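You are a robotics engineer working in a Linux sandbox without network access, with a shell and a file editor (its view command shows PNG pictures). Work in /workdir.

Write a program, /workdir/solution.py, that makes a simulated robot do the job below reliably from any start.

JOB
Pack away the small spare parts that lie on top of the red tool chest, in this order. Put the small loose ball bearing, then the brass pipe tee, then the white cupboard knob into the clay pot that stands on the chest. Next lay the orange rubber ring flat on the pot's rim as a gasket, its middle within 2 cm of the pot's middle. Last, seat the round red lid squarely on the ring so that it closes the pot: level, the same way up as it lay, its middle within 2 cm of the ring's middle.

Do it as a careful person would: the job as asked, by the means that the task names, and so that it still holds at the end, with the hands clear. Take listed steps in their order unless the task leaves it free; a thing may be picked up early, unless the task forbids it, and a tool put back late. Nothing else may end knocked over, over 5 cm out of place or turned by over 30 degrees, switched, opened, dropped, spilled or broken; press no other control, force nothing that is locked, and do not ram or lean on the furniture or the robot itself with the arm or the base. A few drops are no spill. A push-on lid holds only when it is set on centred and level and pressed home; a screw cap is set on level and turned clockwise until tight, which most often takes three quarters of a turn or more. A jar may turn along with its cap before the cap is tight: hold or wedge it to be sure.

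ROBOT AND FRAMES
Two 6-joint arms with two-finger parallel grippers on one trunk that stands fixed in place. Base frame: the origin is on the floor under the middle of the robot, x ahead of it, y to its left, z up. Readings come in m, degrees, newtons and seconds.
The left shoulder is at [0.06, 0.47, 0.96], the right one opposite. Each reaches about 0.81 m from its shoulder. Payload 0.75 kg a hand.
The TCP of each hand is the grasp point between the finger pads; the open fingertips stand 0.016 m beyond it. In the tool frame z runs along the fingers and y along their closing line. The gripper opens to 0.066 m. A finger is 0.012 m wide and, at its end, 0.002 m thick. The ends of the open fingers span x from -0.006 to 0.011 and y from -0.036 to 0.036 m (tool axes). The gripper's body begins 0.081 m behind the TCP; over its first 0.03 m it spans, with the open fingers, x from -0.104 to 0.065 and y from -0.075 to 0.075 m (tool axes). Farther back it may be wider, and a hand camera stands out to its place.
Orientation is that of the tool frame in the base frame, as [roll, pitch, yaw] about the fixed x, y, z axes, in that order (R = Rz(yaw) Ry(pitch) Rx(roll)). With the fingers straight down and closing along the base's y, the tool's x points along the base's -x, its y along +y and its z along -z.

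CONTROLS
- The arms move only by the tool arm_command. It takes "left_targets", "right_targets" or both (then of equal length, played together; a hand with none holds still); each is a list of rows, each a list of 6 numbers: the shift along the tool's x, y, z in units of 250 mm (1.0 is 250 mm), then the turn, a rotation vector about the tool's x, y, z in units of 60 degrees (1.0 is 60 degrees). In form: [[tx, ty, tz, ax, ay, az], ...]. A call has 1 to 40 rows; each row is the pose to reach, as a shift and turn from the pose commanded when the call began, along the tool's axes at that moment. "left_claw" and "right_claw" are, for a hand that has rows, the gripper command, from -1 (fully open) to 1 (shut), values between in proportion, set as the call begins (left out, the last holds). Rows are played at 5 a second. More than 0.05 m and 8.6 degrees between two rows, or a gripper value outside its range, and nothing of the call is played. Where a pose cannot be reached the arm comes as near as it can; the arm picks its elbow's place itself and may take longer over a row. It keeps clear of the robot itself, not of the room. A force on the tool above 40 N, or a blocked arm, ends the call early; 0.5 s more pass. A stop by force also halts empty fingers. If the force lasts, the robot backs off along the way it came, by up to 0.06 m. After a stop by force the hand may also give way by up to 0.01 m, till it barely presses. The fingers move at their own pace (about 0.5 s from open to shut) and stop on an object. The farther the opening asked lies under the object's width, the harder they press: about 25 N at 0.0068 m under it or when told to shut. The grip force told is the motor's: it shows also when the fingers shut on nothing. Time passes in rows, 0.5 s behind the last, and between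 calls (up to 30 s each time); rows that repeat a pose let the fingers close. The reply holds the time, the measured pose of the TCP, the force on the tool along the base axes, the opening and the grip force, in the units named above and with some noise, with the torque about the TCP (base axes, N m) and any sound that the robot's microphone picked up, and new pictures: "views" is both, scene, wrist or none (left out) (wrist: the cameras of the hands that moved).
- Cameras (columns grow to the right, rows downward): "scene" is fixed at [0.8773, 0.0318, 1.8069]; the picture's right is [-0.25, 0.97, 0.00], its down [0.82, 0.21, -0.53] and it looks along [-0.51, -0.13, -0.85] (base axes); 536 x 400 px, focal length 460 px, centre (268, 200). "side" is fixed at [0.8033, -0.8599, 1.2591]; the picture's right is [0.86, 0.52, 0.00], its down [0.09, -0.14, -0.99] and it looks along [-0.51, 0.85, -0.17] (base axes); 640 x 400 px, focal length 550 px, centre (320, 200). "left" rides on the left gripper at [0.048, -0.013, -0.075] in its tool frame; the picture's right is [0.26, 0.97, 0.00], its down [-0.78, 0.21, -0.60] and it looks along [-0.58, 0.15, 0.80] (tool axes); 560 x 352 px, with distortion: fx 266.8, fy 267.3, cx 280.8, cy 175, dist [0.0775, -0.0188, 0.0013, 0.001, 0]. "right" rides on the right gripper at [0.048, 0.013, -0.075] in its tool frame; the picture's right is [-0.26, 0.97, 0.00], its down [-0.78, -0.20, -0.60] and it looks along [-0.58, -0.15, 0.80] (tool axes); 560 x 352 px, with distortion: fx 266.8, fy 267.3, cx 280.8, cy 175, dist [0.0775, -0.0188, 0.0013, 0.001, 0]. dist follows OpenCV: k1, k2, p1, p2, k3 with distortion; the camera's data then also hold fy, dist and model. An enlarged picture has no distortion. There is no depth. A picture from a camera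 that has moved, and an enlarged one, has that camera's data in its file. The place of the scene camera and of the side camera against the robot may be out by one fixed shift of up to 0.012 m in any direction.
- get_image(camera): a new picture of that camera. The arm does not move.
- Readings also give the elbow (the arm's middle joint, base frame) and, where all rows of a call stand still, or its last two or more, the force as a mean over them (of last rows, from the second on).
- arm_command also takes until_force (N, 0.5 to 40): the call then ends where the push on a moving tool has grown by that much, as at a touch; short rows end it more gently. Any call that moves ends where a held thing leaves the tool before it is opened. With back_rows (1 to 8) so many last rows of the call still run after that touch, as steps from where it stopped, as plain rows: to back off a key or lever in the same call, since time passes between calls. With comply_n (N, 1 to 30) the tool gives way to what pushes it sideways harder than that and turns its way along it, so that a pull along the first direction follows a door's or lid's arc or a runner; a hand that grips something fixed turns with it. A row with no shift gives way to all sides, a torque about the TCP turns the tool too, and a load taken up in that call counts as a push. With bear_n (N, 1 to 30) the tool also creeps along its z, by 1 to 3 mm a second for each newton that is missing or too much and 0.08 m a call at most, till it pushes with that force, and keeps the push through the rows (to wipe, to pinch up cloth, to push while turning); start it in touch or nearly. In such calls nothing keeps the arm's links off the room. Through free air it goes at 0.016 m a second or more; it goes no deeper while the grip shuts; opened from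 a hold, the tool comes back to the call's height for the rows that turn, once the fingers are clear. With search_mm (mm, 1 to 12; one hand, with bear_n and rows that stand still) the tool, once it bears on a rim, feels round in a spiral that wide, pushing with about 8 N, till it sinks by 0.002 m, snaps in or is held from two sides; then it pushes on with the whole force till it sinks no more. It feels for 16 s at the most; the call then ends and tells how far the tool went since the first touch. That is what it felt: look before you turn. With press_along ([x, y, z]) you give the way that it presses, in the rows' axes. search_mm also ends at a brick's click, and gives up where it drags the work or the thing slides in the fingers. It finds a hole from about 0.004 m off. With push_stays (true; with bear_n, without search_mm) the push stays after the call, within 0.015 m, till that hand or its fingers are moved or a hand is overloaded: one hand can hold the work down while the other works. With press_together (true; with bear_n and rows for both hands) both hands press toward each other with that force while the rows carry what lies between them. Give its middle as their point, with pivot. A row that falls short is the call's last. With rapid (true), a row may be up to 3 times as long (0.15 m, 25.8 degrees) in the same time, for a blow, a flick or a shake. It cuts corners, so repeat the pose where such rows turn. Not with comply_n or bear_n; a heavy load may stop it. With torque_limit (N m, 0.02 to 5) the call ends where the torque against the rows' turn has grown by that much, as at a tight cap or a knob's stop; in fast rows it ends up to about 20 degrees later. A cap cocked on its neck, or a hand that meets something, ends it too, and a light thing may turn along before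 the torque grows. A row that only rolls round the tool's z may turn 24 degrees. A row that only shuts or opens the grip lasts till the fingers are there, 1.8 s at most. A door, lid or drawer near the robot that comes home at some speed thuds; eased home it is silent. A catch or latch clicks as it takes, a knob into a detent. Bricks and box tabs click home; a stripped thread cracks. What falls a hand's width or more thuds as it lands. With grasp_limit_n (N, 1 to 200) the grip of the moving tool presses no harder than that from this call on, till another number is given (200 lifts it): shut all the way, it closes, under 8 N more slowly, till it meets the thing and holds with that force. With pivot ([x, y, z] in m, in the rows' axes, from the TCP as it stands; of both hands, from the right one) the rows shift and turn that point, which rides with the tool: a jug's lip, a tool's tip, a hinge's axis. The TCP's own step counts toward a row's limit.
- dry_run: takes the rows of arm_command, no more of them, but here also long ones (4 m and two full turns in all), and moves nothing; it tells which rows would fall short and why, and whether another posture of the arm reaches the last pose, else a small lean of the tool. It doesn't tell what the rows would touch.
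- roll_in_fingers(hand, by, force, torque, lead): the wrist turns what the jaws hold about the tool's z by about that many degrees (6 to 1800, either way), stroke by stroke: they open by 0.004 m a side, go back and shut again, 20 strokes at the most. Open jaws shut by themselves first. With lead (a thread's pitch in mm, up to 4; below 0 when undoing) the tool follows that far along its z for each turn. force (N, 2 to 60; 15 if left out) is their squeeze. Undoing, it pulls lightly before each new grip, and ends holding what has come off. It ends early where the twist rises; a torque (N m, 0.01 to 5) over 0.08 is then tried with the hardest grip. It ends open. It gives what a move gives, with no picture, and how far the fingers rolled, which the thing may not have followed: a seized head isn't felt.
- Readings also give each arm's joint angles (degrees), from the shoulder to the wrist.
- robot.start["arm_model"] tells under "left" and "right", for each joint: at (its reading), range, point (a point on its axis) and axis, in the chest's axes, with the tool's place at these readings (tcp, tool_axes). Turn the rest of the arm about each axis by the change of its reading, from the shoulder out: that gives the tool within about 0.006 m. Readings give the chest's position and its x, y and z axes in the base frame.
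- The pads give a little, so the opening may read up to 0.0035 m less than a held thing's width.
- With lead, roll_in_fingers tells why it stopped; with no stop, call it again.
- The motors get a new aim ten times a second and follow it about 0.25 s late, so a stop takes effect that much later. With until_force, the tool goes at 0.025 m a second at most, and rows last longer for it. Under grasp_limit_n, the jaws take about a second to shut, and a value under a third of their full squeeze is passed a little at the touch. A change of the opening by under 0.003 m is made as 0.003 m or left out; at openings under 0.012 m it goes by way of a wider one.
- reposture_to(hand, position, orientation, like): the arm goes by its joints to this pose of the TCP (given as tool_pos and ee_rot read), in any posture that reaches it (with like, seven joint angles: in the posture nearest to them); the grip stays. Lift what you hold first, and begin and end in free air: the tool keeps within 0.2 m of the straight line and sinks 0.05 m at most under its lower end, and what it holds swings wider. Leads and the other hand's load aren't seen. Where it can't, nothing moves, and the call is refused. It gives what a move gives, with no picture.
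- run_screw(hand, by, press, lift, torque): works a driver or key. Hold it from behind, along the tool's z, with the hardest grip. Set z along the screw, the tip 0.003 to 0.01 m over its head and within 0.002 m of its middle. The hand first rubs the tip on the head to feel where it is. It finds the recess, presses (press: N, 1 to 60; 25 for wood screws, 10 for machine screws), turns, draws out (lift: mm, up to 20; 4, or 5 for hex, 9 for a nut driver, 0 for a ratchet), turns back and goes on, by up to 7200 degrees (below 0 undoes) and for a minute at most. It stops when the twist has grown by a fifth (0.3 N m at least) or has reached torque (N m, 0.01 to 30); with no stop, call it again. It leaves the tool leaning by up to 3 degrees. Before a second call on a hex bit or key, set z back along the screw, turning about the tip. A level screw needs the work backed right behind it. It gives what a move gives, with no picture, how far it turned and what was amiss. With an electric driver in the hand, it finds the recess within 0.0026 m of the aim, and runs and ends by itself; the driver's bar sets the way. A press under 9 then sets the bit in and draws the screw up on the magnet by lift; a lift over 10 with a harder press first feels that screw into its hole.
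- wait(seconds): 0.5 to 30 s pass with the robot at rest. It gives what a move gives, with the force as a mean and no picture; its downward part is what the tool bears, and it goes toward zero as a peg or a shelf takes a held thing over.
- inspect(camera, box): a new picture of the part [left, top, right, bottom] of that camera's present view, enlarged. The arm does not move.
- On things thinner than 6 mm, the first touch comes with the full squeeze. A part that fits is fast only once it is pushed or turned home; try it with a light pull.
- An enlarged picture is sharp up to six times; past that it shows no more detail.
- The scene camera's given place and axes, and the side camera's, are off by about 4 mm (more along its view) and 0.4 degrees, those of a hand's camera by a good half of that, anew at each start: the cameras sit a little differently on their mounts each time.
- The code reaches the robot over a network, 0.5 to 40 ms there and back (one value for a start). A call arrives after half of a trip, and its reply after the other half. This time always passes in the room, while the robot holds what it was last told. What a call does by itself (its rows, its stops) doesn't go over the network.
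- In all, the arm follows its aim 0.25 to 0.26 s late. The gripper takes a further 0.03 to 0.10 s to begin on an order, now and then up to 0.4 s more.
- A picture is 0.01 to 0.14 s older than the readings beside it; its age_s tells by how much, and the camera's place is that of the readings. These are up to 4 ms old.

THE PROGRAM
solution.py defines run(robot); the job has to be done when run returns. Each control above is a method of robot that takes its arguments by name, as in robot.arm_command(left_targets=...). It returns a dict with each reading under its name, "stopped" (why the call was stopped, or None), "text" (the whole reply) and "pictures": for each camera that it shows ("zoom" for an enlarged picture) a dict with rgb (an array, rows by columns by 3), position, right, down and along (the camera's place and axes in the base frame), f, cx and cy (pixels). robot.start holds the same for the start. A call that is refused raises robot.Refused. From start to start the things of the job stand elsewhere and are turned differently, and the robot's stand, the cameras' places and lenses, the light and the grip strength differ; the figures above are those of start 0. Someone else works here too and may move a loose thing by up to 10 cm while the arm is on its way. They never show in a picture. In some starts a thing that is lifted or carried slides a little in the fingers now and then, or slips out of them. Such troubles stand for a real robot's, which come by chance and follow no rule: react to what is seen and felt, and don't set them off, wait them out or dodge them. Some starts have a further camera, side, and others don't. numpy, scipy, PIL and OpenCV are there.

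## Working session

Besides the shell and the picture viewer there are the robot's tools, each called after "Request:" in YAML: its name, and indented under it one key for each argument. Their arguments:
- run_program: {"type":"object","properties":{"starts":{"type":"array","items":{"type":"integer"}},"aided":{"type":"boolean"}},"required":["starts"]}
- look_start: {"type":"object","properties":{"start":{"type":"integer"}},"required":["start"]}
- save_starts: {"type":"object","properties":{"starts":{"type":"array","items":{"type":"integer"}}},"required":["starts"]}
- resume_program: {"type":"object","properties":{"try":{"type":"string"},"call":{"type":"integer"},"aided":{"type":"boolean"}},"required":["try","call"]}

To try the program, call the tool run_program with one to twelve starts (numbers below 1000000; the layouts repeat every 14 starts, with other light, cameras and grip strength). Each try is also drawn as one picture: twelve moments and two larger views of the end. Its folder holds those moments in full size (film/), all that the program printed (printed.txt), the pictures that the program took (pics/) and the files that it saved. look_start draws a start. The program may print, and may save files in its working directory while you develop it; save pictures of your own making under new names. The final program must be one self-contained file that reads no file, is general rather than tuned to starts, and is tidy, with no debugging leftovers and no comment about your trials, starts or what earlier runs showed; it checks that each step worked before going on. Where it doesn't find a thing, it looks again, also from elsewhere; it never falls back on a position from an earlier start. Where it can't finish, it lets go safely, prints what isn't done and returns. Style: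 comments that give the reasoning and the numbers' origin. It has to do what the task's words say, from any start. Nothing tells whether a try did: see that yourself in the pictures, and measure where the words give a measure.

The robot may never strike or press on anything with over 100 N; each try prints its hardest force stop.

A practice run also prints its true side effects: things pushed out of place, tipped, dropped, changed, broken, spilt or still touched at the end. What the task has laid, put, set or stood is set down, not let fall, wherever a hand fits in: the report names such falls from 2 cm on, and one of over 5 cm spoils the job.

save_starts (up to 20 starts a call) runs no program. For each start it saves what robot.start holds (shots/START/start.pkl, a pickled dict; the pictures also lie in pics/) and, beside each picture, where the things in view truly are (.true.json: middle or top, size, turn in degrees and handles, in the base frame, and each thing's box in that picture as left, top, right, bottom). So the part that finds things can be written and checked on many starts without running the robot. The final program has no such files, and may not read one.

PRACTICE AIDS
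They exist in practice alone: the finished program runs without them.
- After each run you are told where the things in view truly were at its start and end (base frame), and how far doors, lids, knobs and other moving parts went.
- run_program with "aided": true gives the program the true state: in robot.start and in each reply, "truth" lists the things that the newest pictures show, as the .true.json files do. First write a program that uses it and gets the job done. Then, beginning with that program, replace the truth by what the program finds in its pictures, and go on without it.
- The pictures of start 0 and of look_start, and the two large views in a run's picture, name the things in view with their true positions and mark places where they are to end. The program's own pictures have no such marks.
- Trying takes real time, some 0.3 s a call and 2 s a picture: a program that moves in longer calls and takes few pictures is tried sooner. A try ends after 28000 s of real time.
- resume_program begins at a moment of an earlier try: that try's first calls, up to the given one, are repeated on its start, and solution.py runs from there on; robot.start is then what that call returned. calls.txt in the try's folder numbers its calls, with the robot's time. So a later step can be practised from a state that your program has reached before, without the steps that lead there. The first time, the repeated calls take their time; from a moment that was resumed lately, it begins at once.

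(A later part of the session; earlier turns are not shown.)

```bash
    def lens(self, view, x=None):
        return Lens(view.source.camera(view, self.belief.mean if x is None else x)[0], view.picture)

    def mat_mask(self, lens, margin):
        """The mat in a picture, grown by margin. It is drawn in tiles for the lens's distortion."""
        mask = np.zeros(lens.size[::-1], np.uint8)
        xs, ys = (np.linspace(-1, 1, 9) * (size / 2 + margin) for size in MAT_SIZE)
        for i in range(8):
            for j in range(8):
                tile = self.mat(grid(xs[i:i + 2], ys[j:j + 2], 0))
                if lens.depth(tile).min() > 0.01:
                    fill(mask, lens.project(tile))
        return mask

    def robot_mask(self, view, lens, x):
        """What the robot hides in a view."""
        mask = np.zeros(lens.size[::-1], np.uint8)
        for arm in self.arms:
            tool = arm.true_tool(view.joints[arm], x)[0]
            hulls = [tool(hull) for hull in finger_hulls(view.gaps[arm])]
            if arm is not view.source:
                joints = forward(arm.name, view.joints[arm])[2]
                cube = 0.035 * np.vstack([grid((-1, 1), (-1, 1), z) for z in (-1, 1)])
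                hulls += [tool(np.vstack([BODY_SKIN, BODY_SKIN - 0.06 * UP]))]
                hulls += [np.vstack([cube + a, cube + b]) for a, b in
                          ((joints[1], joints[2]), (joints[2], joints[3]),
                           (joints[3], tool(-0.12 * UP)))]
                hulls = [hull for hull in hulls if lens.depth(hull).min() > 0.05]
            for hull in hulls:
                fill(mask, lens.project(hull))
        return grown(mask, 3)

    def layers(self, view, x, things, hidden):
        """The things in view from near to far, each with what hides it."""
        pose, camera_twists = view.source.camera(view, x)
        lens = Lens(pose, view.picture)
        placed = [(thing, *thing.place(view, x)) for thing in things]

        def distance(entry):
            thing, pose, _ = entry
            if thing.holder or not thing.kind.posts:
                return 0 if thing.holder else np.inf
            # What lies on the pot hides the pot, and the lid the ring, from wherever above.
            return norm((pose.p - lens.pose.p)[:2]) - 10 * max(pose.p[2] - TOP - 0.02, 0)

        for thing, pose, twists in sorted(placed, key=distance):
            hulls = thing.kind.body.hulls
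            if hulls and not thing.holder:
                points = pose(np.vstack(hulls))
                if lens.depth(points).min() < 0.02 or not lens.shows(lens.project(points)).any():
                    continue
            yield thing, pose, twists - camera_twists, lens, hidden
            if hulls:
                hidden = hidden | grown(silhouette(thing.kind.body, pose, lens), 1)

    def matches(self, view, x, things, hidden, span):
        result = []
        for thing, pose, twists, lens, hidden in self.layers(view, x, things, hidden):
            points, normals = thing.outline(pose, lens)
            pixels = lens.project(points) + x[self.bloom] * normals
            free = lens.shows(pixels)
            for side in (-1.5, 1.5):
                probe = np.round(pixels + side * normals).astype(int)[free]
                free[free] = hidden[probe[:, 1], probe[:, 0]] == 0
            if free.sum() < 4:
                continue
            points, normals, pixels = points[free], normals[free], pixels[free]
            offsets, found = find_steps(view.mix(thing.kind.mix), hidden, pixels, normals, span)
            nudged = lens.project(points + 0.1 * MM * np.eye(3)[:, None]) - lens.project(points)
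            slope = np.sum(nudged * normals, 2).T / (0.1 * MM)
            jacobian = np.hstack([slope, np.cross(points, slope)]) @ twists.T
            jacobian[:, self.bloom] = 1
            # Neighbouring points err together: a pixel of blur and 0.8 mm of shape each.
            sigma = np.hypot(1.2, 0.8 * MM * lens.focal[0] / lens.depth(points))
            result.append(Match(thing, pixels, jacobian, offsets, found, sigma, free.mean()))
        return result

    def solve(self, matches, x, cov, span):
        """One robust Gauss-Newton step from x; gives the new mean and covariance."""
        if not matches:
            return self.belief.mean.copy(), cov
        jacobian = np.vstack([m.jacobian for m in matches])
        offsets, found, sigma = (np.concatenate([getattr(m, key) for m in matches])
                                 for key in ("offsets", "found", "sigma"))
        step = np.zeros(len(x))
        for scale in (span / 2, span / 4, span / 6):
            miss = (offsets - jacobian @ step) / np.maximum(scale, 0.45 * sigma)
            weights = found / (1 + miss ** 2) / sigma ** 2
            system = np.eye(len(x)) + cov @ (jacobian.T * weights) @ jacobian
            step = np.linalg.solve(
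                system, cov @ (jacobian.T @ (weights * offsets)) + self.belief.mean - x)
        after = np.linalg.solve(system, cov)
        return x + step, (after + after.T) / 2

    def converge(self, view, things, hidden, cov):
        """Pull the outlines onto the picture; from several guesses where the prior is wide."""
        mean = self.belief.mean
        first = self.matches(view, mean, things, hidden, 3)
        if not first:
            return mean, []
        doubt = max(np.median(np.sum((m.jacobian @ cov) * m.jacobian, 1)) for m in first) ** 0.5
        spans = [s for s in (24, 24, 16, 11, 7) if s < 3 * doubt] + [5, 4, 3]
        guesses = np.random.default_rng(0).multivariate_normal(mean, cov, 6, method="eigh")
        best = (-1, None, None)
        for x in [mean, *guesses]:
            for span in spans:
                x = self.solve(self.matches(view, x, things, hidden, span), x, cov, span)[0]
            matches = self.matches(view, x, things, hidden, 3)
            hits = sum(m.hits for m in matches)
            if hits > best[0]:
                best = (hits, x, matches)
            if doubt < 4 or hits > 0.8 * sum(len(m.offsets) for m in matches):
                break
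        return best[1:]

    def track(self, view):
        """Learn from a view. Gives the things seen in their places and those missing from them."""
        belief = self.belief
        belief.fade(self.bloom, 0, np.array([[0.4 ** 2]]))
        things = self.placed() + self.edges
        lens = self.lens(view)
        hidden = self.robot_mask(view, lens, belief.mean)
        view.balance(self.mat_mask(lens, -0.02) & ~hidden)

        loose = belief.cov.copy()
        for thing in things:
            loose[thing.block, thing.block] += thing.slack
        x, matches = self.converge(view, things, hidden, loose)

        coloured = {}
        for thing, pose, _, lens, over in self.layers(view, x, self.placed(), hidden):
            area = silhouette(thing.kind.mark or thing.kind.body, pose, lens) & ~over
            if area.sum() > 25:
                coloured[thing] = view.colour(thing.kind.colour)[area > 0].mean()
        seen = {m.thing for m in matches if m.quality > 0.55 and (
            m.thing in self.edges or m.visible > 0.2 and coloured.get(m.thing, 0) > 0.3)}
        missing = {m.thing for m in matches
                   if m.visible > 0.4 and coloured.get(m.thing, 1) < 0.2} - seen

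        # A thing gets only as much of its slack as it has really moved, so that things at
        # rest go on serving as landmarks.
        cov = belief.cov.copy()
        for thing in seen:
            moved = (x - belief.mean)[thing.block]
            share = moved @ np.linalg.pinv(thing.slack) @ moved
            cov[thing.block, thing.block] += min(0.002 + 0.5 * share, 1) * thing.slack
        present = [thing for thing in things if thing not in missing]
        for span in (4, 3, 3):
            matches = [m for m in self.matches(view, x, present, hidden, span) if m.thing in seen]
            x, after = self.solve(matches, x, cov, span)
        belief.mean, belief.cov = x, after
        return seen, missing

    def find_mat(self, view):
        """Slide the mat's rectangle over a plan view: red just outside it, none just inside."""
        step = 0.003
        xs, ys = np.arange(0.1, 1.0, step), np.arange(-0.8, 0.8, step)
        cells = np.stack(np.broadcast_arrays(xs[:, None], ys[None, :], TOP), -1)
        redness = ramp(view.mix(RED) / (view.rgb.mean(2) + 30), 0.3, 0.9).astype(np.float32)
        plan = cv2.remap(redness, self.lens(view).project(cells).astype(np.float32), None,
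                         cv2.INTER_LINEAR)
        half = np.round((MAT_SIZE / 2 + 0.05) / step)
        offsets = step * np.stack(np.mgrid[-half[0]:half[0] + 1, -half[1]:half[1] + 1], -1)
        best = (0, None, None)
        for yaw in np.arange(-6, 6.1, 1.5) * DEG:
            beyond = np.max(np.abs(offsets @ turn_z(yaw)[:2, :2]) - MAT_SIZE / 2, -1)
            border, inner = (beyond > 0) & (beyond < BORDER), (beyond < 0) & (beyond > -2 * BORDER)
            template = np.float32(border / border.sum() - 1.5 * inner / inner.sum())
            _, score, _, (j, i) = cv2.minMaxLoc(cv2.matchTemplate(plan, template, cv2.TM_CCORR))
            if score > best[0]:
                best = (score, cells[i + int(half[0]), j + int(half[1])], yaw)
        if best[0] < 0.12:
            return False
        self.mat = Pose(best[1], turn_z(best[2]))
        for k in range(4):
            axes = turn_z(k * np.pi / 2)
            side = Pose(axes[:, 1] * MAT_SIZE[1 - k % 2] / 2, axes)
            self.edges.append(MatEdge(self.belief, self.mat * side, MAT_SIZE[k % 2]))
        return True

    def candidates(self, view, thing, near=None, reach=0.0):
        """Places on the mat where a view shows that colour in that shape: (score, point, yaw)."""
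        kind, lens, x = thing.kind, self.lens(view), self.belief.mean
        figure = kind.mark or kind.body
        hidden = self.robot_mask(view, lens, x)
        usable = self.mat_mask(lens, -0.002 if kind.colour == "red" else BORDER) & ~hidden
        view.balance(usable)
        others = [other for other in self.placed() if other is not thing]
        for other, pose, *_ in self.layers(view, x, others, hidden):
            usable &= ~grown(silhouette(other.kind.body, pose, lens), 2)
        pad = 160
        known = np.pad(np.float32(usable), pad)
        colour = np.pad(view.colour(kind.colour), pad) * known

        # Perspective changes little over 4 cm, so one template serves each such cell.
        cell = 0.04
        spots = self.mat(grid(*(np.arange(-s / 2 + 0.01, s / 2 + 0.01, cell) for s in MAT_SIZE), 0))
        if near is not None:
            spots = spots[norm((spots - near)[:, :2], 1) < reach + cell]
        corners = grid(*[(-0.55 * cell, 0.55 * cell)] * 2, 0)
        found = []
        for spot in spots[lens.depth(spots) > 0.07]:
            at = lens.project(spot)
            moves = lens.project(spot + corners) - at
            for yaw in kind.yaws:
                pose = Pose(spot, turn_z(yaw))
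                pixels = lens.project(pose(np.vstack(figure.hulls)))
                band = max(2, int(3 * MM * lens.focal[0] / lens.depth(spot)))
                low = np.floor(pixels.min(0)).astype(int) - band - 1
                high = np.ceil(pixels.max(0)).astype(int) + band + 2
                first = low + np.floor(moves.min(0)).astype(int) + pad
                last = high + np.ceil(moves.max(0)).astype(int) + pad
                if first.min() < 0 or np.any(last > lens.size + 2 * pad):
                    break
                window = np.s_[first[1]:last[1], first[0]:last[0]]
                if colour[window].sum() < 0.02 * np.prod(high - low):
                    break
                patch = Lens(lens.pose, view.picture)
                patch.centre, patch.size = lens.centre - low, high - low
                inner = silhouette(figure, pose, patch)
                shares = []
                for zone in (inner, grown(inner, band) - grown(inner, band // 3)):
                    hit, shown = (cv2.matchTemplate(image[window], np.float32(zone), cv2.TM_CCORR)
                                  for image in (colour, known))
                    shares.append(hit / np.maximum(shown, 0.6 * zone.sum() + 1))
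                _, score, _, where = cv2.minMaxLoc(shares[0] - 0.7 * shares[1])
                if score > 0.08:
                    found.append((score, lens.on_level(at + first - pad + where - low, spot), yaw))
        best = []
        for entry in sorted(found, key=lambda entry: -entry[0]):
            if all(norm(entry[1] - other[1]) > 0.025 for other in best):
                best.append(entry)
        return best[:4]

    def find(self, view, thing, near=None, reach=0.0):
        """Search a view for a thing on the mat; it counts as found where its outline fits."""
        before = (thing.rest, thing.slack, thing.holder, self.belief.mean, self.belief.cov)
        for score, point, yaw in self.candidates(view, thing, near, reach):
            if score < 0.35:
                break
            self.belief.mean, self.belief.cov = before[3].copy(), before[4].copy()
            thing.lay(point, yaw)
            if thing in self.track(view)[0]:
                return True
        thing.rest, thing.slack, thing.holder, self.belief.mean, self.belief.cov = before
        return False

    def fit_fingers(self, view):
        """Learn how a hand's camera sits on its mount from the fingers before a bright floor."""
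        arm = view.source
        wedges = Figure(finger_hulls(view.gaps[arm])[:2])
        fingers = Thing(Kind("fingers", wedges, None, DARK, []), self.belief)
        fingers.put(BASE, np.zeros((6, 6)), np.zeros((6, 6)), arm)
        self.belief.fade(self.bloom, 0, np.array([[0.3 ** 2]]))
        # Only the wedges' outer two thirds stand clear of the blocks behind them.
        lens = self.lens(view)
        shown = np.zeros(lens.size[::-1], np.uint8)
        for wedge in wedges.hulls:
            fill(shown, lens.project(arm.tool(np.vstack(
                [wedge[:4], wedge[:4] + 0.5 * (wedge[4:] - wedge[:4])]))))
        hidden = 1 - grown(shown, 30)
        x, matches = self.converge(view, [fingers], hidden, self.belief.cov)
        if not matches or matches[0].quality < 0.7:
            return False
        matches[0].sigma = np.full(len(matches[0].sigma), 1.0)
        self.belief.mean, self.belief.cov = self.solve(matches, x, self.belief.cov, 3)
        return True
E
cat > dev/p3_arm.py <<'E'


# ---------------------------------------------------------------- moving an arm

class Arm:
    """Moves an arm to true poses, allowing for its joints' offsets and friction."""

    # Friction lets each joint trail its command by this much, whichever way it last went
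    # (measured in free air). Commands lead by as much.
    PLAY = np.array([0.17, 1.05, 0.36, 0.17, 0.35, 0.15]) * DEG
    # Fixed offsets of the joints: the hand is off by degrees, the fingertips by millimetres.
    OFFSETS = np.array([1.2, 0.8, 0.8, 3.0, 2.0, 3.0]) * DEG
    # What these don't explain (backlash, bending) changes over some degrees of travel.
    WANDER = np.array([0.10, 0.08, 0.10, 0.30, 0.25, 0.25]) * DEG

    def __init__(self, name, robot, world):
        self.name, self.robot, self.world, self.belief = name, robot, world, world.belief
        self.offsets = self.belief.add(self.OFFSETS)
        self.wander = self.belief.add(self.WANDER)
        self.sag = self.belief.add([1.0 * DEG])
        self.mount = self.belief.add([2.5 * MM] * 3 + [0.25 * DEG] * 3)
        self.read(robot.start)
        self.aim = self.joints.copy()   # the joints last commanded
        self.lead = np.zeros(6)         # the part of the aim that is there for friction
        self.bias = np.zeros(6)         # the part that is there for sag
        self.stopped = None

    def read(self, reply):
        axes = Rotation.from_euler("xyz", reply[self.name + "_ee_rot"], degrees=True).as_matrix()
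        self.joints = inverse(self.name, Pose(np.array(reply[self.name + "_tool_pos"]), axes))
        self.gap = max(reply[self.name + "_finger_gap"], 0.0)

    def lever(self, q):
        """How far the wrist stands out beyond its usual 0.5 m; the shoulder sags by that."""
        return UPPER_ARM * np.cos(q[1]) + FOREARM * np.cos(q[1] + q[2]) - 0.5

    def error(self, q, x):
        error = x[self.offsets] + x[self.wander]
        error[1] += x[self.sag][0] * self.lever(q)
        return error

    def true_tool(self, q, x):
        """The tool's true pose at these readings, and how each error moves it."""
        tool, axes, points = forward(self.name, q + self.error(q, x))
        twists = np.zeros((len(x), 6))
        twists[self.offsets] = twists[self.wander] = np.hstack([np.cross(points, axes), axes])
        twists[self.sag] = twists[self.offsets][1] * self.lever(q)
        return tool, twists

    def camera(self, view, x):
        tool, twists = self.true_tool(view.joints[self], x)
        mount = forward(self.name, view.joints[self])[0].inverse() * view.given
        pose = tool * mount.nudged(x[self.mount])
        twists[self.mount] = free_twists(tool.R, pose.p)
        return pose, twists

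    @property
    def tool(self):
        return self.tool_at(self.joints)

    def tool_at(self, q):
        return forward(self.name, q + self.error(q, self.belief.mean))[0]

    def joints_for(self, tool):
        q = inverse(self.name, tool)
        return q - self.error(q, self.belief.mean)

    def reaches(self, tool, spare=0.0):
        q = inverse(self.name, tool)
        return bool(np.all(q > JOINT_LOW + spare) and np.all(q < JOINT_HIGH - spare))

    def send(self, aims, gap=None, look=False):
        """Play joint aims as rows. Gives the hand's view at the end if look is set."""
        start = forward(self.name, self.aim)[0].inverse()
        steps = [start * forward(self.name, q)[0] for q in aims]
        call = {self.name + "_targets": [
            [*map(float, step.p / 0.25), *map(float, turn_vector(step.R) / (60 * DEG))]
            for step in steps]}
        if gap is not None:
            call[self.name + "_claw"] = float(np.clip(1 - 2 * gap / FULL_GAP, -1, 1))
        if look:
            call["views"] = "wrist"
        reply = self.robot.arm_command(**call)
        before = self.joints
        for arm in self.world.arms:
            arm.read(reply)
        self.belief.fade(self.wander, np.exp(-norm(self.joints - before) / (25 * DEG)),
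                         np.diag(self.WANDER ** 2))
        self.aim = aims[-1]
        self.stopped = reply["stopped"] or ("out of reach" in reply["text"] and "out of reach")
        if self.stopped:
            # The command ended somewhere on the way, about where the arm now is.
            self.aim = self.joints + self.bias + self.lead
        return View(reply["pictures"][self.name], self, self.world.arms) if look else None

    def follow(self, path, gap=None, look=False, touching=False):
        """Go through joint readings, one a row. If touching, falling short is to be expected."""
        aims, last = [self.aim], self.joints
        for q in path:
            # A joint that is to turn by 0.1 degrees or more gets its whole lead.
            self.lead = np.clip(self.lead + (q - last) * self.PLAY / (0.05 * DEG),
                                -self.PLAY, self.PLAY)
            aim, last = q + self.bias + self.lead, q
            step = forward(self.name, aims[-1])[0].inverse() * forward(self.name, aim)[0]
            # A row may span 50 mm and 8.6 degrees.
            rows = int(max(norm(step.p) / 0.042, norm(turn_vector(step.R)) / (7.2 * DEG))) + 1
            aims += list(np.linspace(aims[-1], aim, rows + 1)[1:])
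        # Pictures lag by up to 0.14 s, so the hand has to be at rest by then.
        aims = aims[1:] + aims[-1:] * 2
        view = None
        while aims:
            rows, aims = aims[:40], aims[40:]
            view = self.send(rows, gap, look and not aims)
            if self.stopped:
                raise Trouble(f"the {self.name} arm was stopped: {self.stopped}")
        if not touching:
            self.bias += 0.8 * np.clip(path[-1] - self.joints, -1.5 * DEG, 1.5 * DEG)
        return view

    def line(self, goal, speed, **how):
        """Go straight to a true pose at that speed (m/s), slowing toward the end."""
        start = self.tool
        span = max(norm(goal.p - start.p), 0.2 * norm(turn_vector(goal.R @ start.R.T)))
        rows = int(1.25 * span / (0.2 * speed)) + 1
        parts = np.sin(np.linspace(0, 1, rows + 1)[1:] * 1.25) / np.sin(1.25)
        poses = [start.toward(goal, part) for part in parts]
        if inverse(self.name, goal)[2] < 0.5 * JOINT_LOW[2]:
            raise Trouble(f"a pose is out of the {self.name} arm's reach")
        return self.follow([self.joints_for(pose) for pose in poses], **how)

    def set_gap(self, gap, rows=4, look=False):
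        """Move the fingers alone; the arm keeps its aim, and so its push."""
        return self.send([self.aim] * rows, gap, look)
E
cat > dev/testdet.py <<'E'
import sys,json,pickle,time,glob
sys.path.insert(0,'dev')
src=''.join(open(f'dev/{p}.py').read() for p in('p1_base','p2_vision','p3_arm')); exec(compile(src,'main','exec'))
from mont import mont
NAMES={'clay pot':POT,'bearing block':BLOCK,'rubber jar ring':RING,'spare jar lid':LID,'cupboard knob':KNOB,'pipe tee':TEE,'ball bearing':BEARING}
class RB: pass
def overlay(w,v):
    im=v.picture['rgb'][...,::-1].copy(); x=w.belief.mean; lens=w.lens(v); hid=w.robot_mask(v,lens,x)
    cv2.drawContours(im,cv2.findContours(hid,0,1)[0],-1,(255,0,0),1)
    for m in w.matches(v,x,w.placed()+w.edges,hid,3):
        for u,d,f,s in zip(m.pixels,m.offsets,m.found,m.sigma): cv2.circle(im,tuple(np.int32(u*16)),10,(0,255,0) if f and abs(d)<.8*s else (255,0,255),-1,cv2.LINE_AA,4)
    return im
if __name__=='__main__':
  ims=[]
  for st in map(int,sys.argv[1:]):
    rb=RB(); rb.start=pickle.load(open(f'shots/{st}/start.pkl','rb')); T={}
    for f in glob.glob(f'shots/{st}/pics/*.true.json'): T.update({t['name']:t for t in json.load(open(f))['things']})
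    w=World(); w.arms=[Arm(n,rb,w) for n in SHOULDERS]; cam=FixedCamera('scene',w.belief)
    t0=time.time(); v=View(rb.start['pictures']['scene'],cam,w.arms); ok=w.find_mat(v); w.track(v); out=[]
    for n,k in NAMES.items():
        th=w.things[k]; c=w.candidates(v,th); f=w.find(v,th)
        e=lambda p:round(1000*norm(p[:2]-T[n]['centre'][:2])) if n in T else -1
        out.append(f"{n[-4:]}:"+(f"{c[0][0]:.2f}/{c[1][0] if len(c)>1 else 0:.2f} e{e(c[0][1])}" if c else '-')+(' ' if f else '!'))
        if f and len(k.yaws)>1 and n in T: out[-1]+=f"y{(np.degrees(np.arctan2(th.pose.R[1,0],th.pose.R[0,0]))-T[n]['yaw']+180)%360-180:.0f}"
    print(st,ok,' '.join(out),round(time.time()-t0,1)); ims.append(overlay(w,v))
  mont(ims[:6],3,'/tmp/a.png')
E
python3 dev/testdet.py $(seq 0 19)
```

```text
0 True  pot:0.64/0.58 e4  lock:0.77/0.46 e2 y179 ring:0.52/0.21 e5   lid:0.77/0.30 e2  knob:0.91/0.27 e2   tee:0.71/0.12 e1! ring:0.43/0.41 e92! 5.0
1 True  pot:0.64/0.53 e15  lock:0.85/0.60 e14 y179 ring:0.56/0.21 e14   lid:0.74/0.41 e11  knob:0.92/0.20 e13   tee:0.79/0.33 e13 y-7 ring:0.50/0.40 e13! 5.0
2 True  pot:0.66/0.45 e21  lock:0.78/0.48 e24 y179 ring:0.58/0.13 e21   lid:0.72/0.10 e21  knob:0.97/0.26 e21   tee:0.79/0.13 e22 y-3 ring:0.65/0.34 e20  5.2
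3 True  pot:0.62/0.50 e11  lock:0.79/0.44 e8 y179 ring:0.58/0.18 e9   lid:0.83/0.35 e12  knob:0.92/0.47 e9   tee:0.86/0.12 e9! ring:0.37/0.37 e461! 5.0
4 True  pot:0.72/0.49 e6  lock:0.78/0.50 e7 y179 ring:0.62/0.20 e4   lid:0.83/0.28 e6  knob:0.90/0.57 e5   tee:0.67/0.22 e6! ring:0.34/0.32 e453! 5.7
5 True  pot:0.84/0.54 e17  lock:0.76/0.54 e18 y180 ring:0.69/0.16 e19   lid:0.86/0.44 e19  knob:0.90/0.42 e18   tee:0.64/0.22 e17 y3 ring:0.29/0.27 e338! 5.6
6 True  pot:0.67/0.48 e21  lock:0.80/0.39 e17 y179 ring:0.57/0.21 e16   lid:0.83/0.32 e19  knob:0.85/0.41 e19   tee:0.83/0.15 e18 y1 ring:0.34/0.33 e275! 5.4
7 True  pot:0.70/0.49 e12  lock:0.78/0.52 e14 y179 ring:0.54/0.20 e8   lid:0.83/0.36 e12  knob:0.74/0.36 e12   tee:0.86/0.16 e11! ring:0.48/0.45 e181! 5.6
8 True  pot:0.63/0.50 e15  lock:0.78/0.48 e12 y179 ring:0.55/0.20 e14   lid:0.73/0.28 e12  knob:0.92/0.25 e13   tee:0.84/0.13 e13! ring:0.33/0.31 e100! 4.2
9 True  pot:0.63/0.38 e7  lock:0.77/0.38 e3 y179 ring:0.54/0.23 e4   lid:0.84/0.08 e6  knob:0.92/0.41 e4   tee:0.67/0.16 e4 y-8 ring:0.32/0.28 e310! 5.0
10 True  pot:0.66/0.43 e10  lock:0.79/0.43 e12 y179 ring:0.62/0.16 e11   lid:0.90/0.28 e10  knob:0.92/0.26 e12   tee:0.82/0.13 e11! ring:0.43/0.41 e403! 5.9
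11 True  pot:0.68/0.45 e20  lock:0.75/0.58 e17 y179 ring:0.56/0.21 e18   lid:0.72/0.23 e14  knob:0.57/0.17 e23   tee:0.70/0.14 e15 y-2 ring:0.64/0.38 e16  5.3
12 True  pot:0.80/0.51 e18  lock:0.76/0.47 e-1  ring:0.62/0.36 e15   lid:0.80/0.29 e14  knob:0.91/0.50 e13   tee:0.75/0.57 e13 y3 ring:0.53/0.50 e240! 8.0
13 True  pot:0.76/0.53 e13  lock:0.74/0.48 e15 y180 ring:0.64/0.24 e13   lid:0.88/0.35 e11  knob:0.80/0.47 e15   tee:0.50/0.21 e11 y7 ring:0.42/0.41 e417! 6.0
14 True  pot:0.69/0.48 e23  lock:0.75/0.49 e26 y179 ring:0.59/0.18 e24   lid:0.81/0.42 e22  knob:0.90/0.30 e24   tee:0.81/0.16 e24 y4 ring:0.47/0.43 e371! 5.6
15 True  pot:0.56/0.53 e204  lock:0.61/0.47 e10 y179 ring:0.55/0.19 e6   lid:0.68/0.30 e4  knob:0.92/0.22 e7   tee:0.78/0.10 e6! ring:0.44/0.44 e303! 4.8
16 True  pot:0.65/0.63 e165  lock:0.79/0.54 e25 y-173 ring:0.52/0.16 e24   lid:0.64/0.37 e17  knob:0.92/0.76 e21   tee:0.73/0.00 e20! ring:0.48/0.44 e184! 4.8
17 True  pot:0.63/0.50 e6  lock:0.76/0.43 e8 y177 ring:0.57/0.16 e8   lid:0.86/0.32 e8  knob:0.93/0.52 e8   tee:0.81/0.14 e8 y-2 ring:0.41/0.40 e257! 5.2
18 True  pot:0.72/0.46 e11  lock:-! ring:0.56/0.24 e7   lid:0.79/0.32 e10  knob:0.59/0.54 e443!  tee:0.49/0.17 e24! ring:0.46/0.42 e551! 3.2
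19 True  pot:0.83/0.46 e17  lock:0.79/0.46 e16 y180 ring:0.65/0.17 e18   lid:0.81/0.29 e18  knob:0.93/0.52 e17   tee:0.76/0.11 e15! ring:0.34/0.29 e559! 5.0
```

```bash
cd /workdir; ls; ls dev; wc dev/*.py; cat dev/p1_base.py
```

```text
dev
pics
runs
shots
solution.py
start0
base0.py
fit0.py
geo.py
kin.py
mont.py
p1_base.py
p2_vision.py
p3_arm.py
testdet.py
   30    81  1682 dev/base0.py
  113   304  6317 dev/fit0.py
   15    45   794 dev/geo.py
   24    91  1426 dev/kin.py
   14    48   729 dev/mont.py
  264  1441 10154 dev/p1_base.py
  589  3343 27838 dev/p2_vision.py
  133   801  6553 dev/p3_arm.py
   26   123  1801 dev/testdet.py
 1208  6277 57294 total
"""Put the bearing, the tee and the knob into the clay pot; close it with the ring and the lid.

The arms' readings are off by degrees and the cameras' places by millimetres, while the lid
overlaps the ring by 2 mm. So every picture is fitted with the outlines of the things, and one
Kalman filter draws from these fits where the things are and how arms and cameras are off.
All motion is planned in that corrected frame. Units are metres and radians; shapes are in mm.
"""
from dataclasses import dataclass, field

import cv2
import numpy as np
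from scipy.ndimage import map_coordinates
from scipy.spatial.transform import Rotation

MM = 1e-3
DEG = np.pi / 180
UP = np.array([0.0, 0.0, 1.0])

# The chest's top, measured in enlarged pictures: a dark mat inside a red border.
TOP = 0.898
MAT_SIZE = np.array([0.410, 0.639])
BORDER = 0.014


class Trouble(Exception):
    """The present attempt has failed; another one may work."""


class GiveUp(Exception):
    """The job cannot be finished."""


# ---------------------------------------------------------------- geometry

def turn_x(a):
    c, s = np.cos(a), np.sin(a)
    return np.array([[1.0, 0, 0], [0, c, -s], [0, s, c]])


def turn_y(a):
    c, s = np.cos(a), np.sin(a)
    return np.array([[c, 0, s], [0, 1.0, 0], [-s, 0, c]])


def turn_z(a):
    c, s = np.cos(a), np.sin(a)
    return np.array([[c, -s, 0], [s, c, 0], [0, 0, 1.0]])


def turn(vector):
    return cv2.Rodrigues(np.array(vector, float))[0]


def turn_vector(matrix):
    return Rotation.from_matrix(matrix).as_rotvec()


def wrap(angle):
    return (angle + np.pi) % (2 * np.pi) - np.pi


def norm(vector, axis=None):
    return np.linalg.norm(vector, axis=axis)


@dataclass
class Pose:
    """A frame: its origin p and its axes, the columns of R."""
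    p: np.ndarray
    R: np.ndarray

    def __call__(self, points):
        return points @ self.R.T + self.p

    def __mul__(self, other):
        return Pose(self(other.p), self.R @ other.R)

    def inverse(self):
        return Pose(-self.R.T @ self.p, self.R.T)

    def shifted(self, shift):
        return Pose(self.p + shift, self.R)

    def nudged(self, error):
        """Shifted by error[:3] and turned about its own origin by error[3:]."""
        return Pose(self.p + error[:3], turn(error[3:]) @ self.R)

    def toward(self, other, part):
        return Pose(self.p + part * (other.p - self.p),
                    turn(part * turn_vector(other.R @ self.R.T)) @ self.R)


BASE = Pose(np.zeros(3), np.eye(3))


def free_twists(axes, origin):
    """Rows (velocity at the base's origin, spin) for three shifts and three turns about origin."""
    return np.block([[axes.T, np.zeros((3, 3))], [np.cross(origin, axes.T), axes.T]])


# ---------------------------------------------------------------- the arms' geometry

# From the task's text and robot.start["arm_model"].
SHOULDERS = {"left": np.array([0.06, 0.47, 0.96]), "right": np.array([0.06, -0.47, 0.96])}
UPPER_ARM, FOREARM, HAND_LENGTH = 0.3059, 0.300, 0.1998
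TOOL_AXES = np.array([[0, 0, 1.0], [0, 1, 0], [-1, 0, 0]])
FULL_GAP = 0.066

# Joints as counted here: waist, shoulder (down from level), elbow (from straight), forearm
# roll, wrist bend, hand roll. The limits keep well inside the true ones, and 19 degrees from
# the stretched elbow, where the arm no longer follows a pose.
JOINT_LOW = np.array([-120, -125, 19, -80, 15, -150]) * DEG
JOINT_HIGH = np.array([120, -12, 150, 80, 119, 150]) * DEG


def forward(side, q):
    """The tool's pose, the joints' axes and a point on each axis."""
    waist = turn_z(q[0])
    upper = waist @ turn_y(q[1])
    fore = upper @ turn_y(q[2])
    rolled = fore @ turn_x(q[3])
    hand = rolled @ turn_y(q[4]) @ turn_x(q[5])
    shoulder = SHOULDERS[side]
    elbow = shoulder + UPPER_ARM * upper[:, 0]
    wrist = elbow + FOREARM * fore[:, 0]
    axes = np.array([UP, upper[:, 1], fore[:, 1], fore[:, 0], rolled[:, 1], hand[:, 0]])
    points = np.array([shoulder, shoulder, elbow, wrist, wrist, wrist])
    return Pose(wrist + HAND_LENGTH * hand[:, 0], hand @ TOOL_AXES), axes, points


def inverse(side, tool):
    """Joints for a tool pose, elbow up; out of reach the elbow comes out straight."""
    wrist = tool.p - HAND_LENGTH * tool.R[:, 2] - SHOULDERS[side]
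    cos = (wrist @ wrist - UPPER_ARM ** 2 - FOREARM ** 2) / (2 * UPPER_ARM * FOREARM)
    elbow = np.arccos(min(max(cos, -1), 1))
    waist = np.arctan2(wrist[1], wrist[0])
    shoulder = -(np.arctan2(wrist[2], np.hypot(wrist[0], wrist[1]))
                 + np.arctan2(FOREARM * np.sin(elbow), UPPER_ARM + FOREARM * np.cos(elbow)))
    rest = (turn_z(waist) @ turn_y(shoulder + elbow)).T @ tool.R @ TOOL_AXES.T
    return np.array([waist, shoulder, elbow, np.arctan2(rest[1, 0], -rest[2, 0]),
                     np.arccos(min(max(rest[0, 0], -1), 1)), np.arctan2(rest[0, 1], rest[0, 2])])


def hand_axes(heading, tilt):
    """Fingers down, leaning by tilt toward heading. The closing line stays level."""
    return turn_z(heading) @ turn_y(-tilt) @ np.diag([-1.0, 1, -1])


def heading_from(side, point):
    return np.arctan2(point[1] - SHOULDERS[side][1], point[0] - SHOULDERS[side][0])


# A finger as the hand's camera shows it (tool axes, mm, y counted from its inner tip): a wedge
# whose end lies 4 mm off the tool's axis, and a rounded block behind it.
WEDGE_END = np.array([[x, y, 16] for x in (-1.0, 9.1) for y in (-0.1, 1.5)])
WEDGE_ROOT = np.array([[x, y, -31.2] for x in (-18.8, 17.8) for y in (4.8, 24.1)])
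FINGER_BLOCK = np.array(
    [[18 + 10.6 * np.cos(a), y, -50.4 + 10.6 * np.sin(a)]
     for a in np.arange(-60, 91, 30) * DEG for y in (6, 28)]
    + [[-27, y, -48] for y in (6, 28)] + WEDGE_ROOT.tolist())
TIP = np.array([4.0, 0, 16]) * MM


def both_fingers(points, gap):
    one = points * MM + [0, gap / 2, 0]
    return [one, one * [1, -1, 1]]


def finger_hulls(gap):
    return both_fingers(np.vstack([WEDGE_END, WEDGE_ROOT]), gap) + both_fingers(FINGER_BLOCK, gap)


def grid(xs, ys, z):
    return np.array([[x, y, z] for x in xs for y in ys], float)


# Points on the hand for clearance tests. The body's spans are the task's: the fingers' rail,
# the camera and the housing opposite it.
FINGER_SKIN = np.vstack(
    [WEDGE_END + t * (WEDGE_ROOT - WEDGE_END) for t in np.linspace(0, 1, 13)]
    + [[[x, y + t * dy, 16 - 47.2 * t]] for t in np.linspace(0, 1, 7)
       for x, y, dy in ((4 - 4.5 * t, 1.5, 22.6), (4 - 4.5 * t, -0.1, 4.9))]
    + [FINGER_BLOCK, grid((-20, 0, 20), (7, 28), -65)])
BODY_SKIN = MM * np.vstack([grid((-22, 0, 22), np.linspace(-75, 75, 11), -81),
                            grid((36, 52, 68), (-26, -9, 9, 26), -68),
                            grid((-104, -84, -63, -42), (-26, 0, 26), -85)])


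def hand_skin(gap):
    return np.vstack(both_fingers(FINGER_SKIN, gap) + [BODY_SKIN])


# ---------------------------------------------------------------- the things' shapes

def circle(radius, z, n=32):
    a = np.arange(n) * 2 * np.pi / n
    return MM * np.column_stack([radius * np.cos(a), radius * np.sin(a), np.full(n, z)])


def lathe(*profile, n=32):
    """A convex solid of revolution through the given (radius, height) pairs."""
    return np.vstack([circle(radius, z, n) for radius, z in profile])


def lying(radius, start, end, axis, centre):
    """A cylinder along x (axis 0) or y (axis 1)."""
    points = lathe((radius, start), (radius, end), n=20)
    return points[:, [2, 0, 1] if axis == 0 else [0, 2, 1]] + MM * np.array(centre)


@dataclass
class Figure:
    """A union of convex point sets, perhaps with a round hole (its upper and lower circle)."""
    hulls: list
    hole: tuple = None
    through: bool = True


# Mixes of red, green and blue that are higher on a thing than on what lies around it.
WARM, RED, GREEN, DARK = (2, 0, -1), (2, -3, 1), (-3, 4, -1), (-0.7, -0.7, -0.7)


@dataclass(eq=False)
class Kind:
    name: str
    body: Figure            # what it hides in a picture
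    colour: str
    mix: tuple
    posts: list             # upright cylinders round it, to keep clear of: x, y, radius, height
    mark: Figure = None     # the part that shows the colour, where that isn't the whole body
    yaws: list = field(default_factory=lambda: [0.0])
    width: float = 0.0      # between the fingers


# All sizes were measured in enlarged pictures; each origin is the middle of the thing's foot.
POT_HEIGHT, POT_MOUTH, POT_FLOOR, POT_FLOOR_RADIUS = 0.072, 0.0345, 0.005, 0.0235
RING_HEIGHT = 0.003
POT = Kind("clay pot",
           Figure([lathe((41.4, 60), (41.4, 71), (40.5, 72)), lathe((26.6, 0), (35.7, 60))],
                  (circle(35, 72, 40), circle(34.2, 67, 40)), through=False),
           "orange", WARM, [(0, 0, 42, 72)])
RING = Kind("rubber ring",
            Figure([lathe((39.8, 0), (39.8, 3))], (circle(31, 3, 40), circle(31, 0, 40))),
            "orange", WARM, [(0, 0, 40, 3)], width=0.009)
LID = Kind("red lid", Figure([lathe((33.7, 0), (33.7, 10))]),
           "red", RED, [(0, 0, 34, 10)], width=0.001)
# The bearing's steel mirrors the mat, so it is known by its red seal.
BEARING = Kind("ball bearing", Figure([lathe((13.3, 0), (13.3, 10), n=24)]),
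               "red", RED, [(0, 0, 13, 10)], width=0.026,
               mark=Figure([lathe((10.4, 9.6), n=24)], (circle(7, 9.6, 20), circle(7, 9.5, 20))))
TEE = Kind("pipe tee",
           Figure([lying(9, -17, 17, 0, (0, -6.5, 9)), lying(9, -6.5, 15.5, 1, (0, 0, 9))]),
           "gold", WARM, [(-9, -6.5, 11, 18), (9, -6.5, 11, 18), (0, 7, 11, 18)],
           yaws=list(np.arange(0, 360, 15) * DEG))
KNOB = Kind("cupboard knob",
            Figure([lathe((11, 0), (15.5, 4.5), (15, 9.5), (7, 14), n=20),
                    lathe((7, 14), (8, 24), n=20)]),
            "white", WARM, [(0, 0, 16, 12), (0, 0, 8, 24)], width=0.015)
BLOCK = Kind("bearing block",
             Figure([MM * np.vstack([grid((-55, 55), (-20, 20), z) for z in (0, 12)]),
                     lying(30, -15, 15, 1, (0, 0, 34))]),
             "green", GREEN, [(-15, 0, 23, 62), (15, 0, 23, 62), (0, 0, 18, 75),
                              (-38, 0, 27, 13), (38, 0, 27, 13)],
             yaws=list(np.arange(0, 180, 10) * DEG))
```

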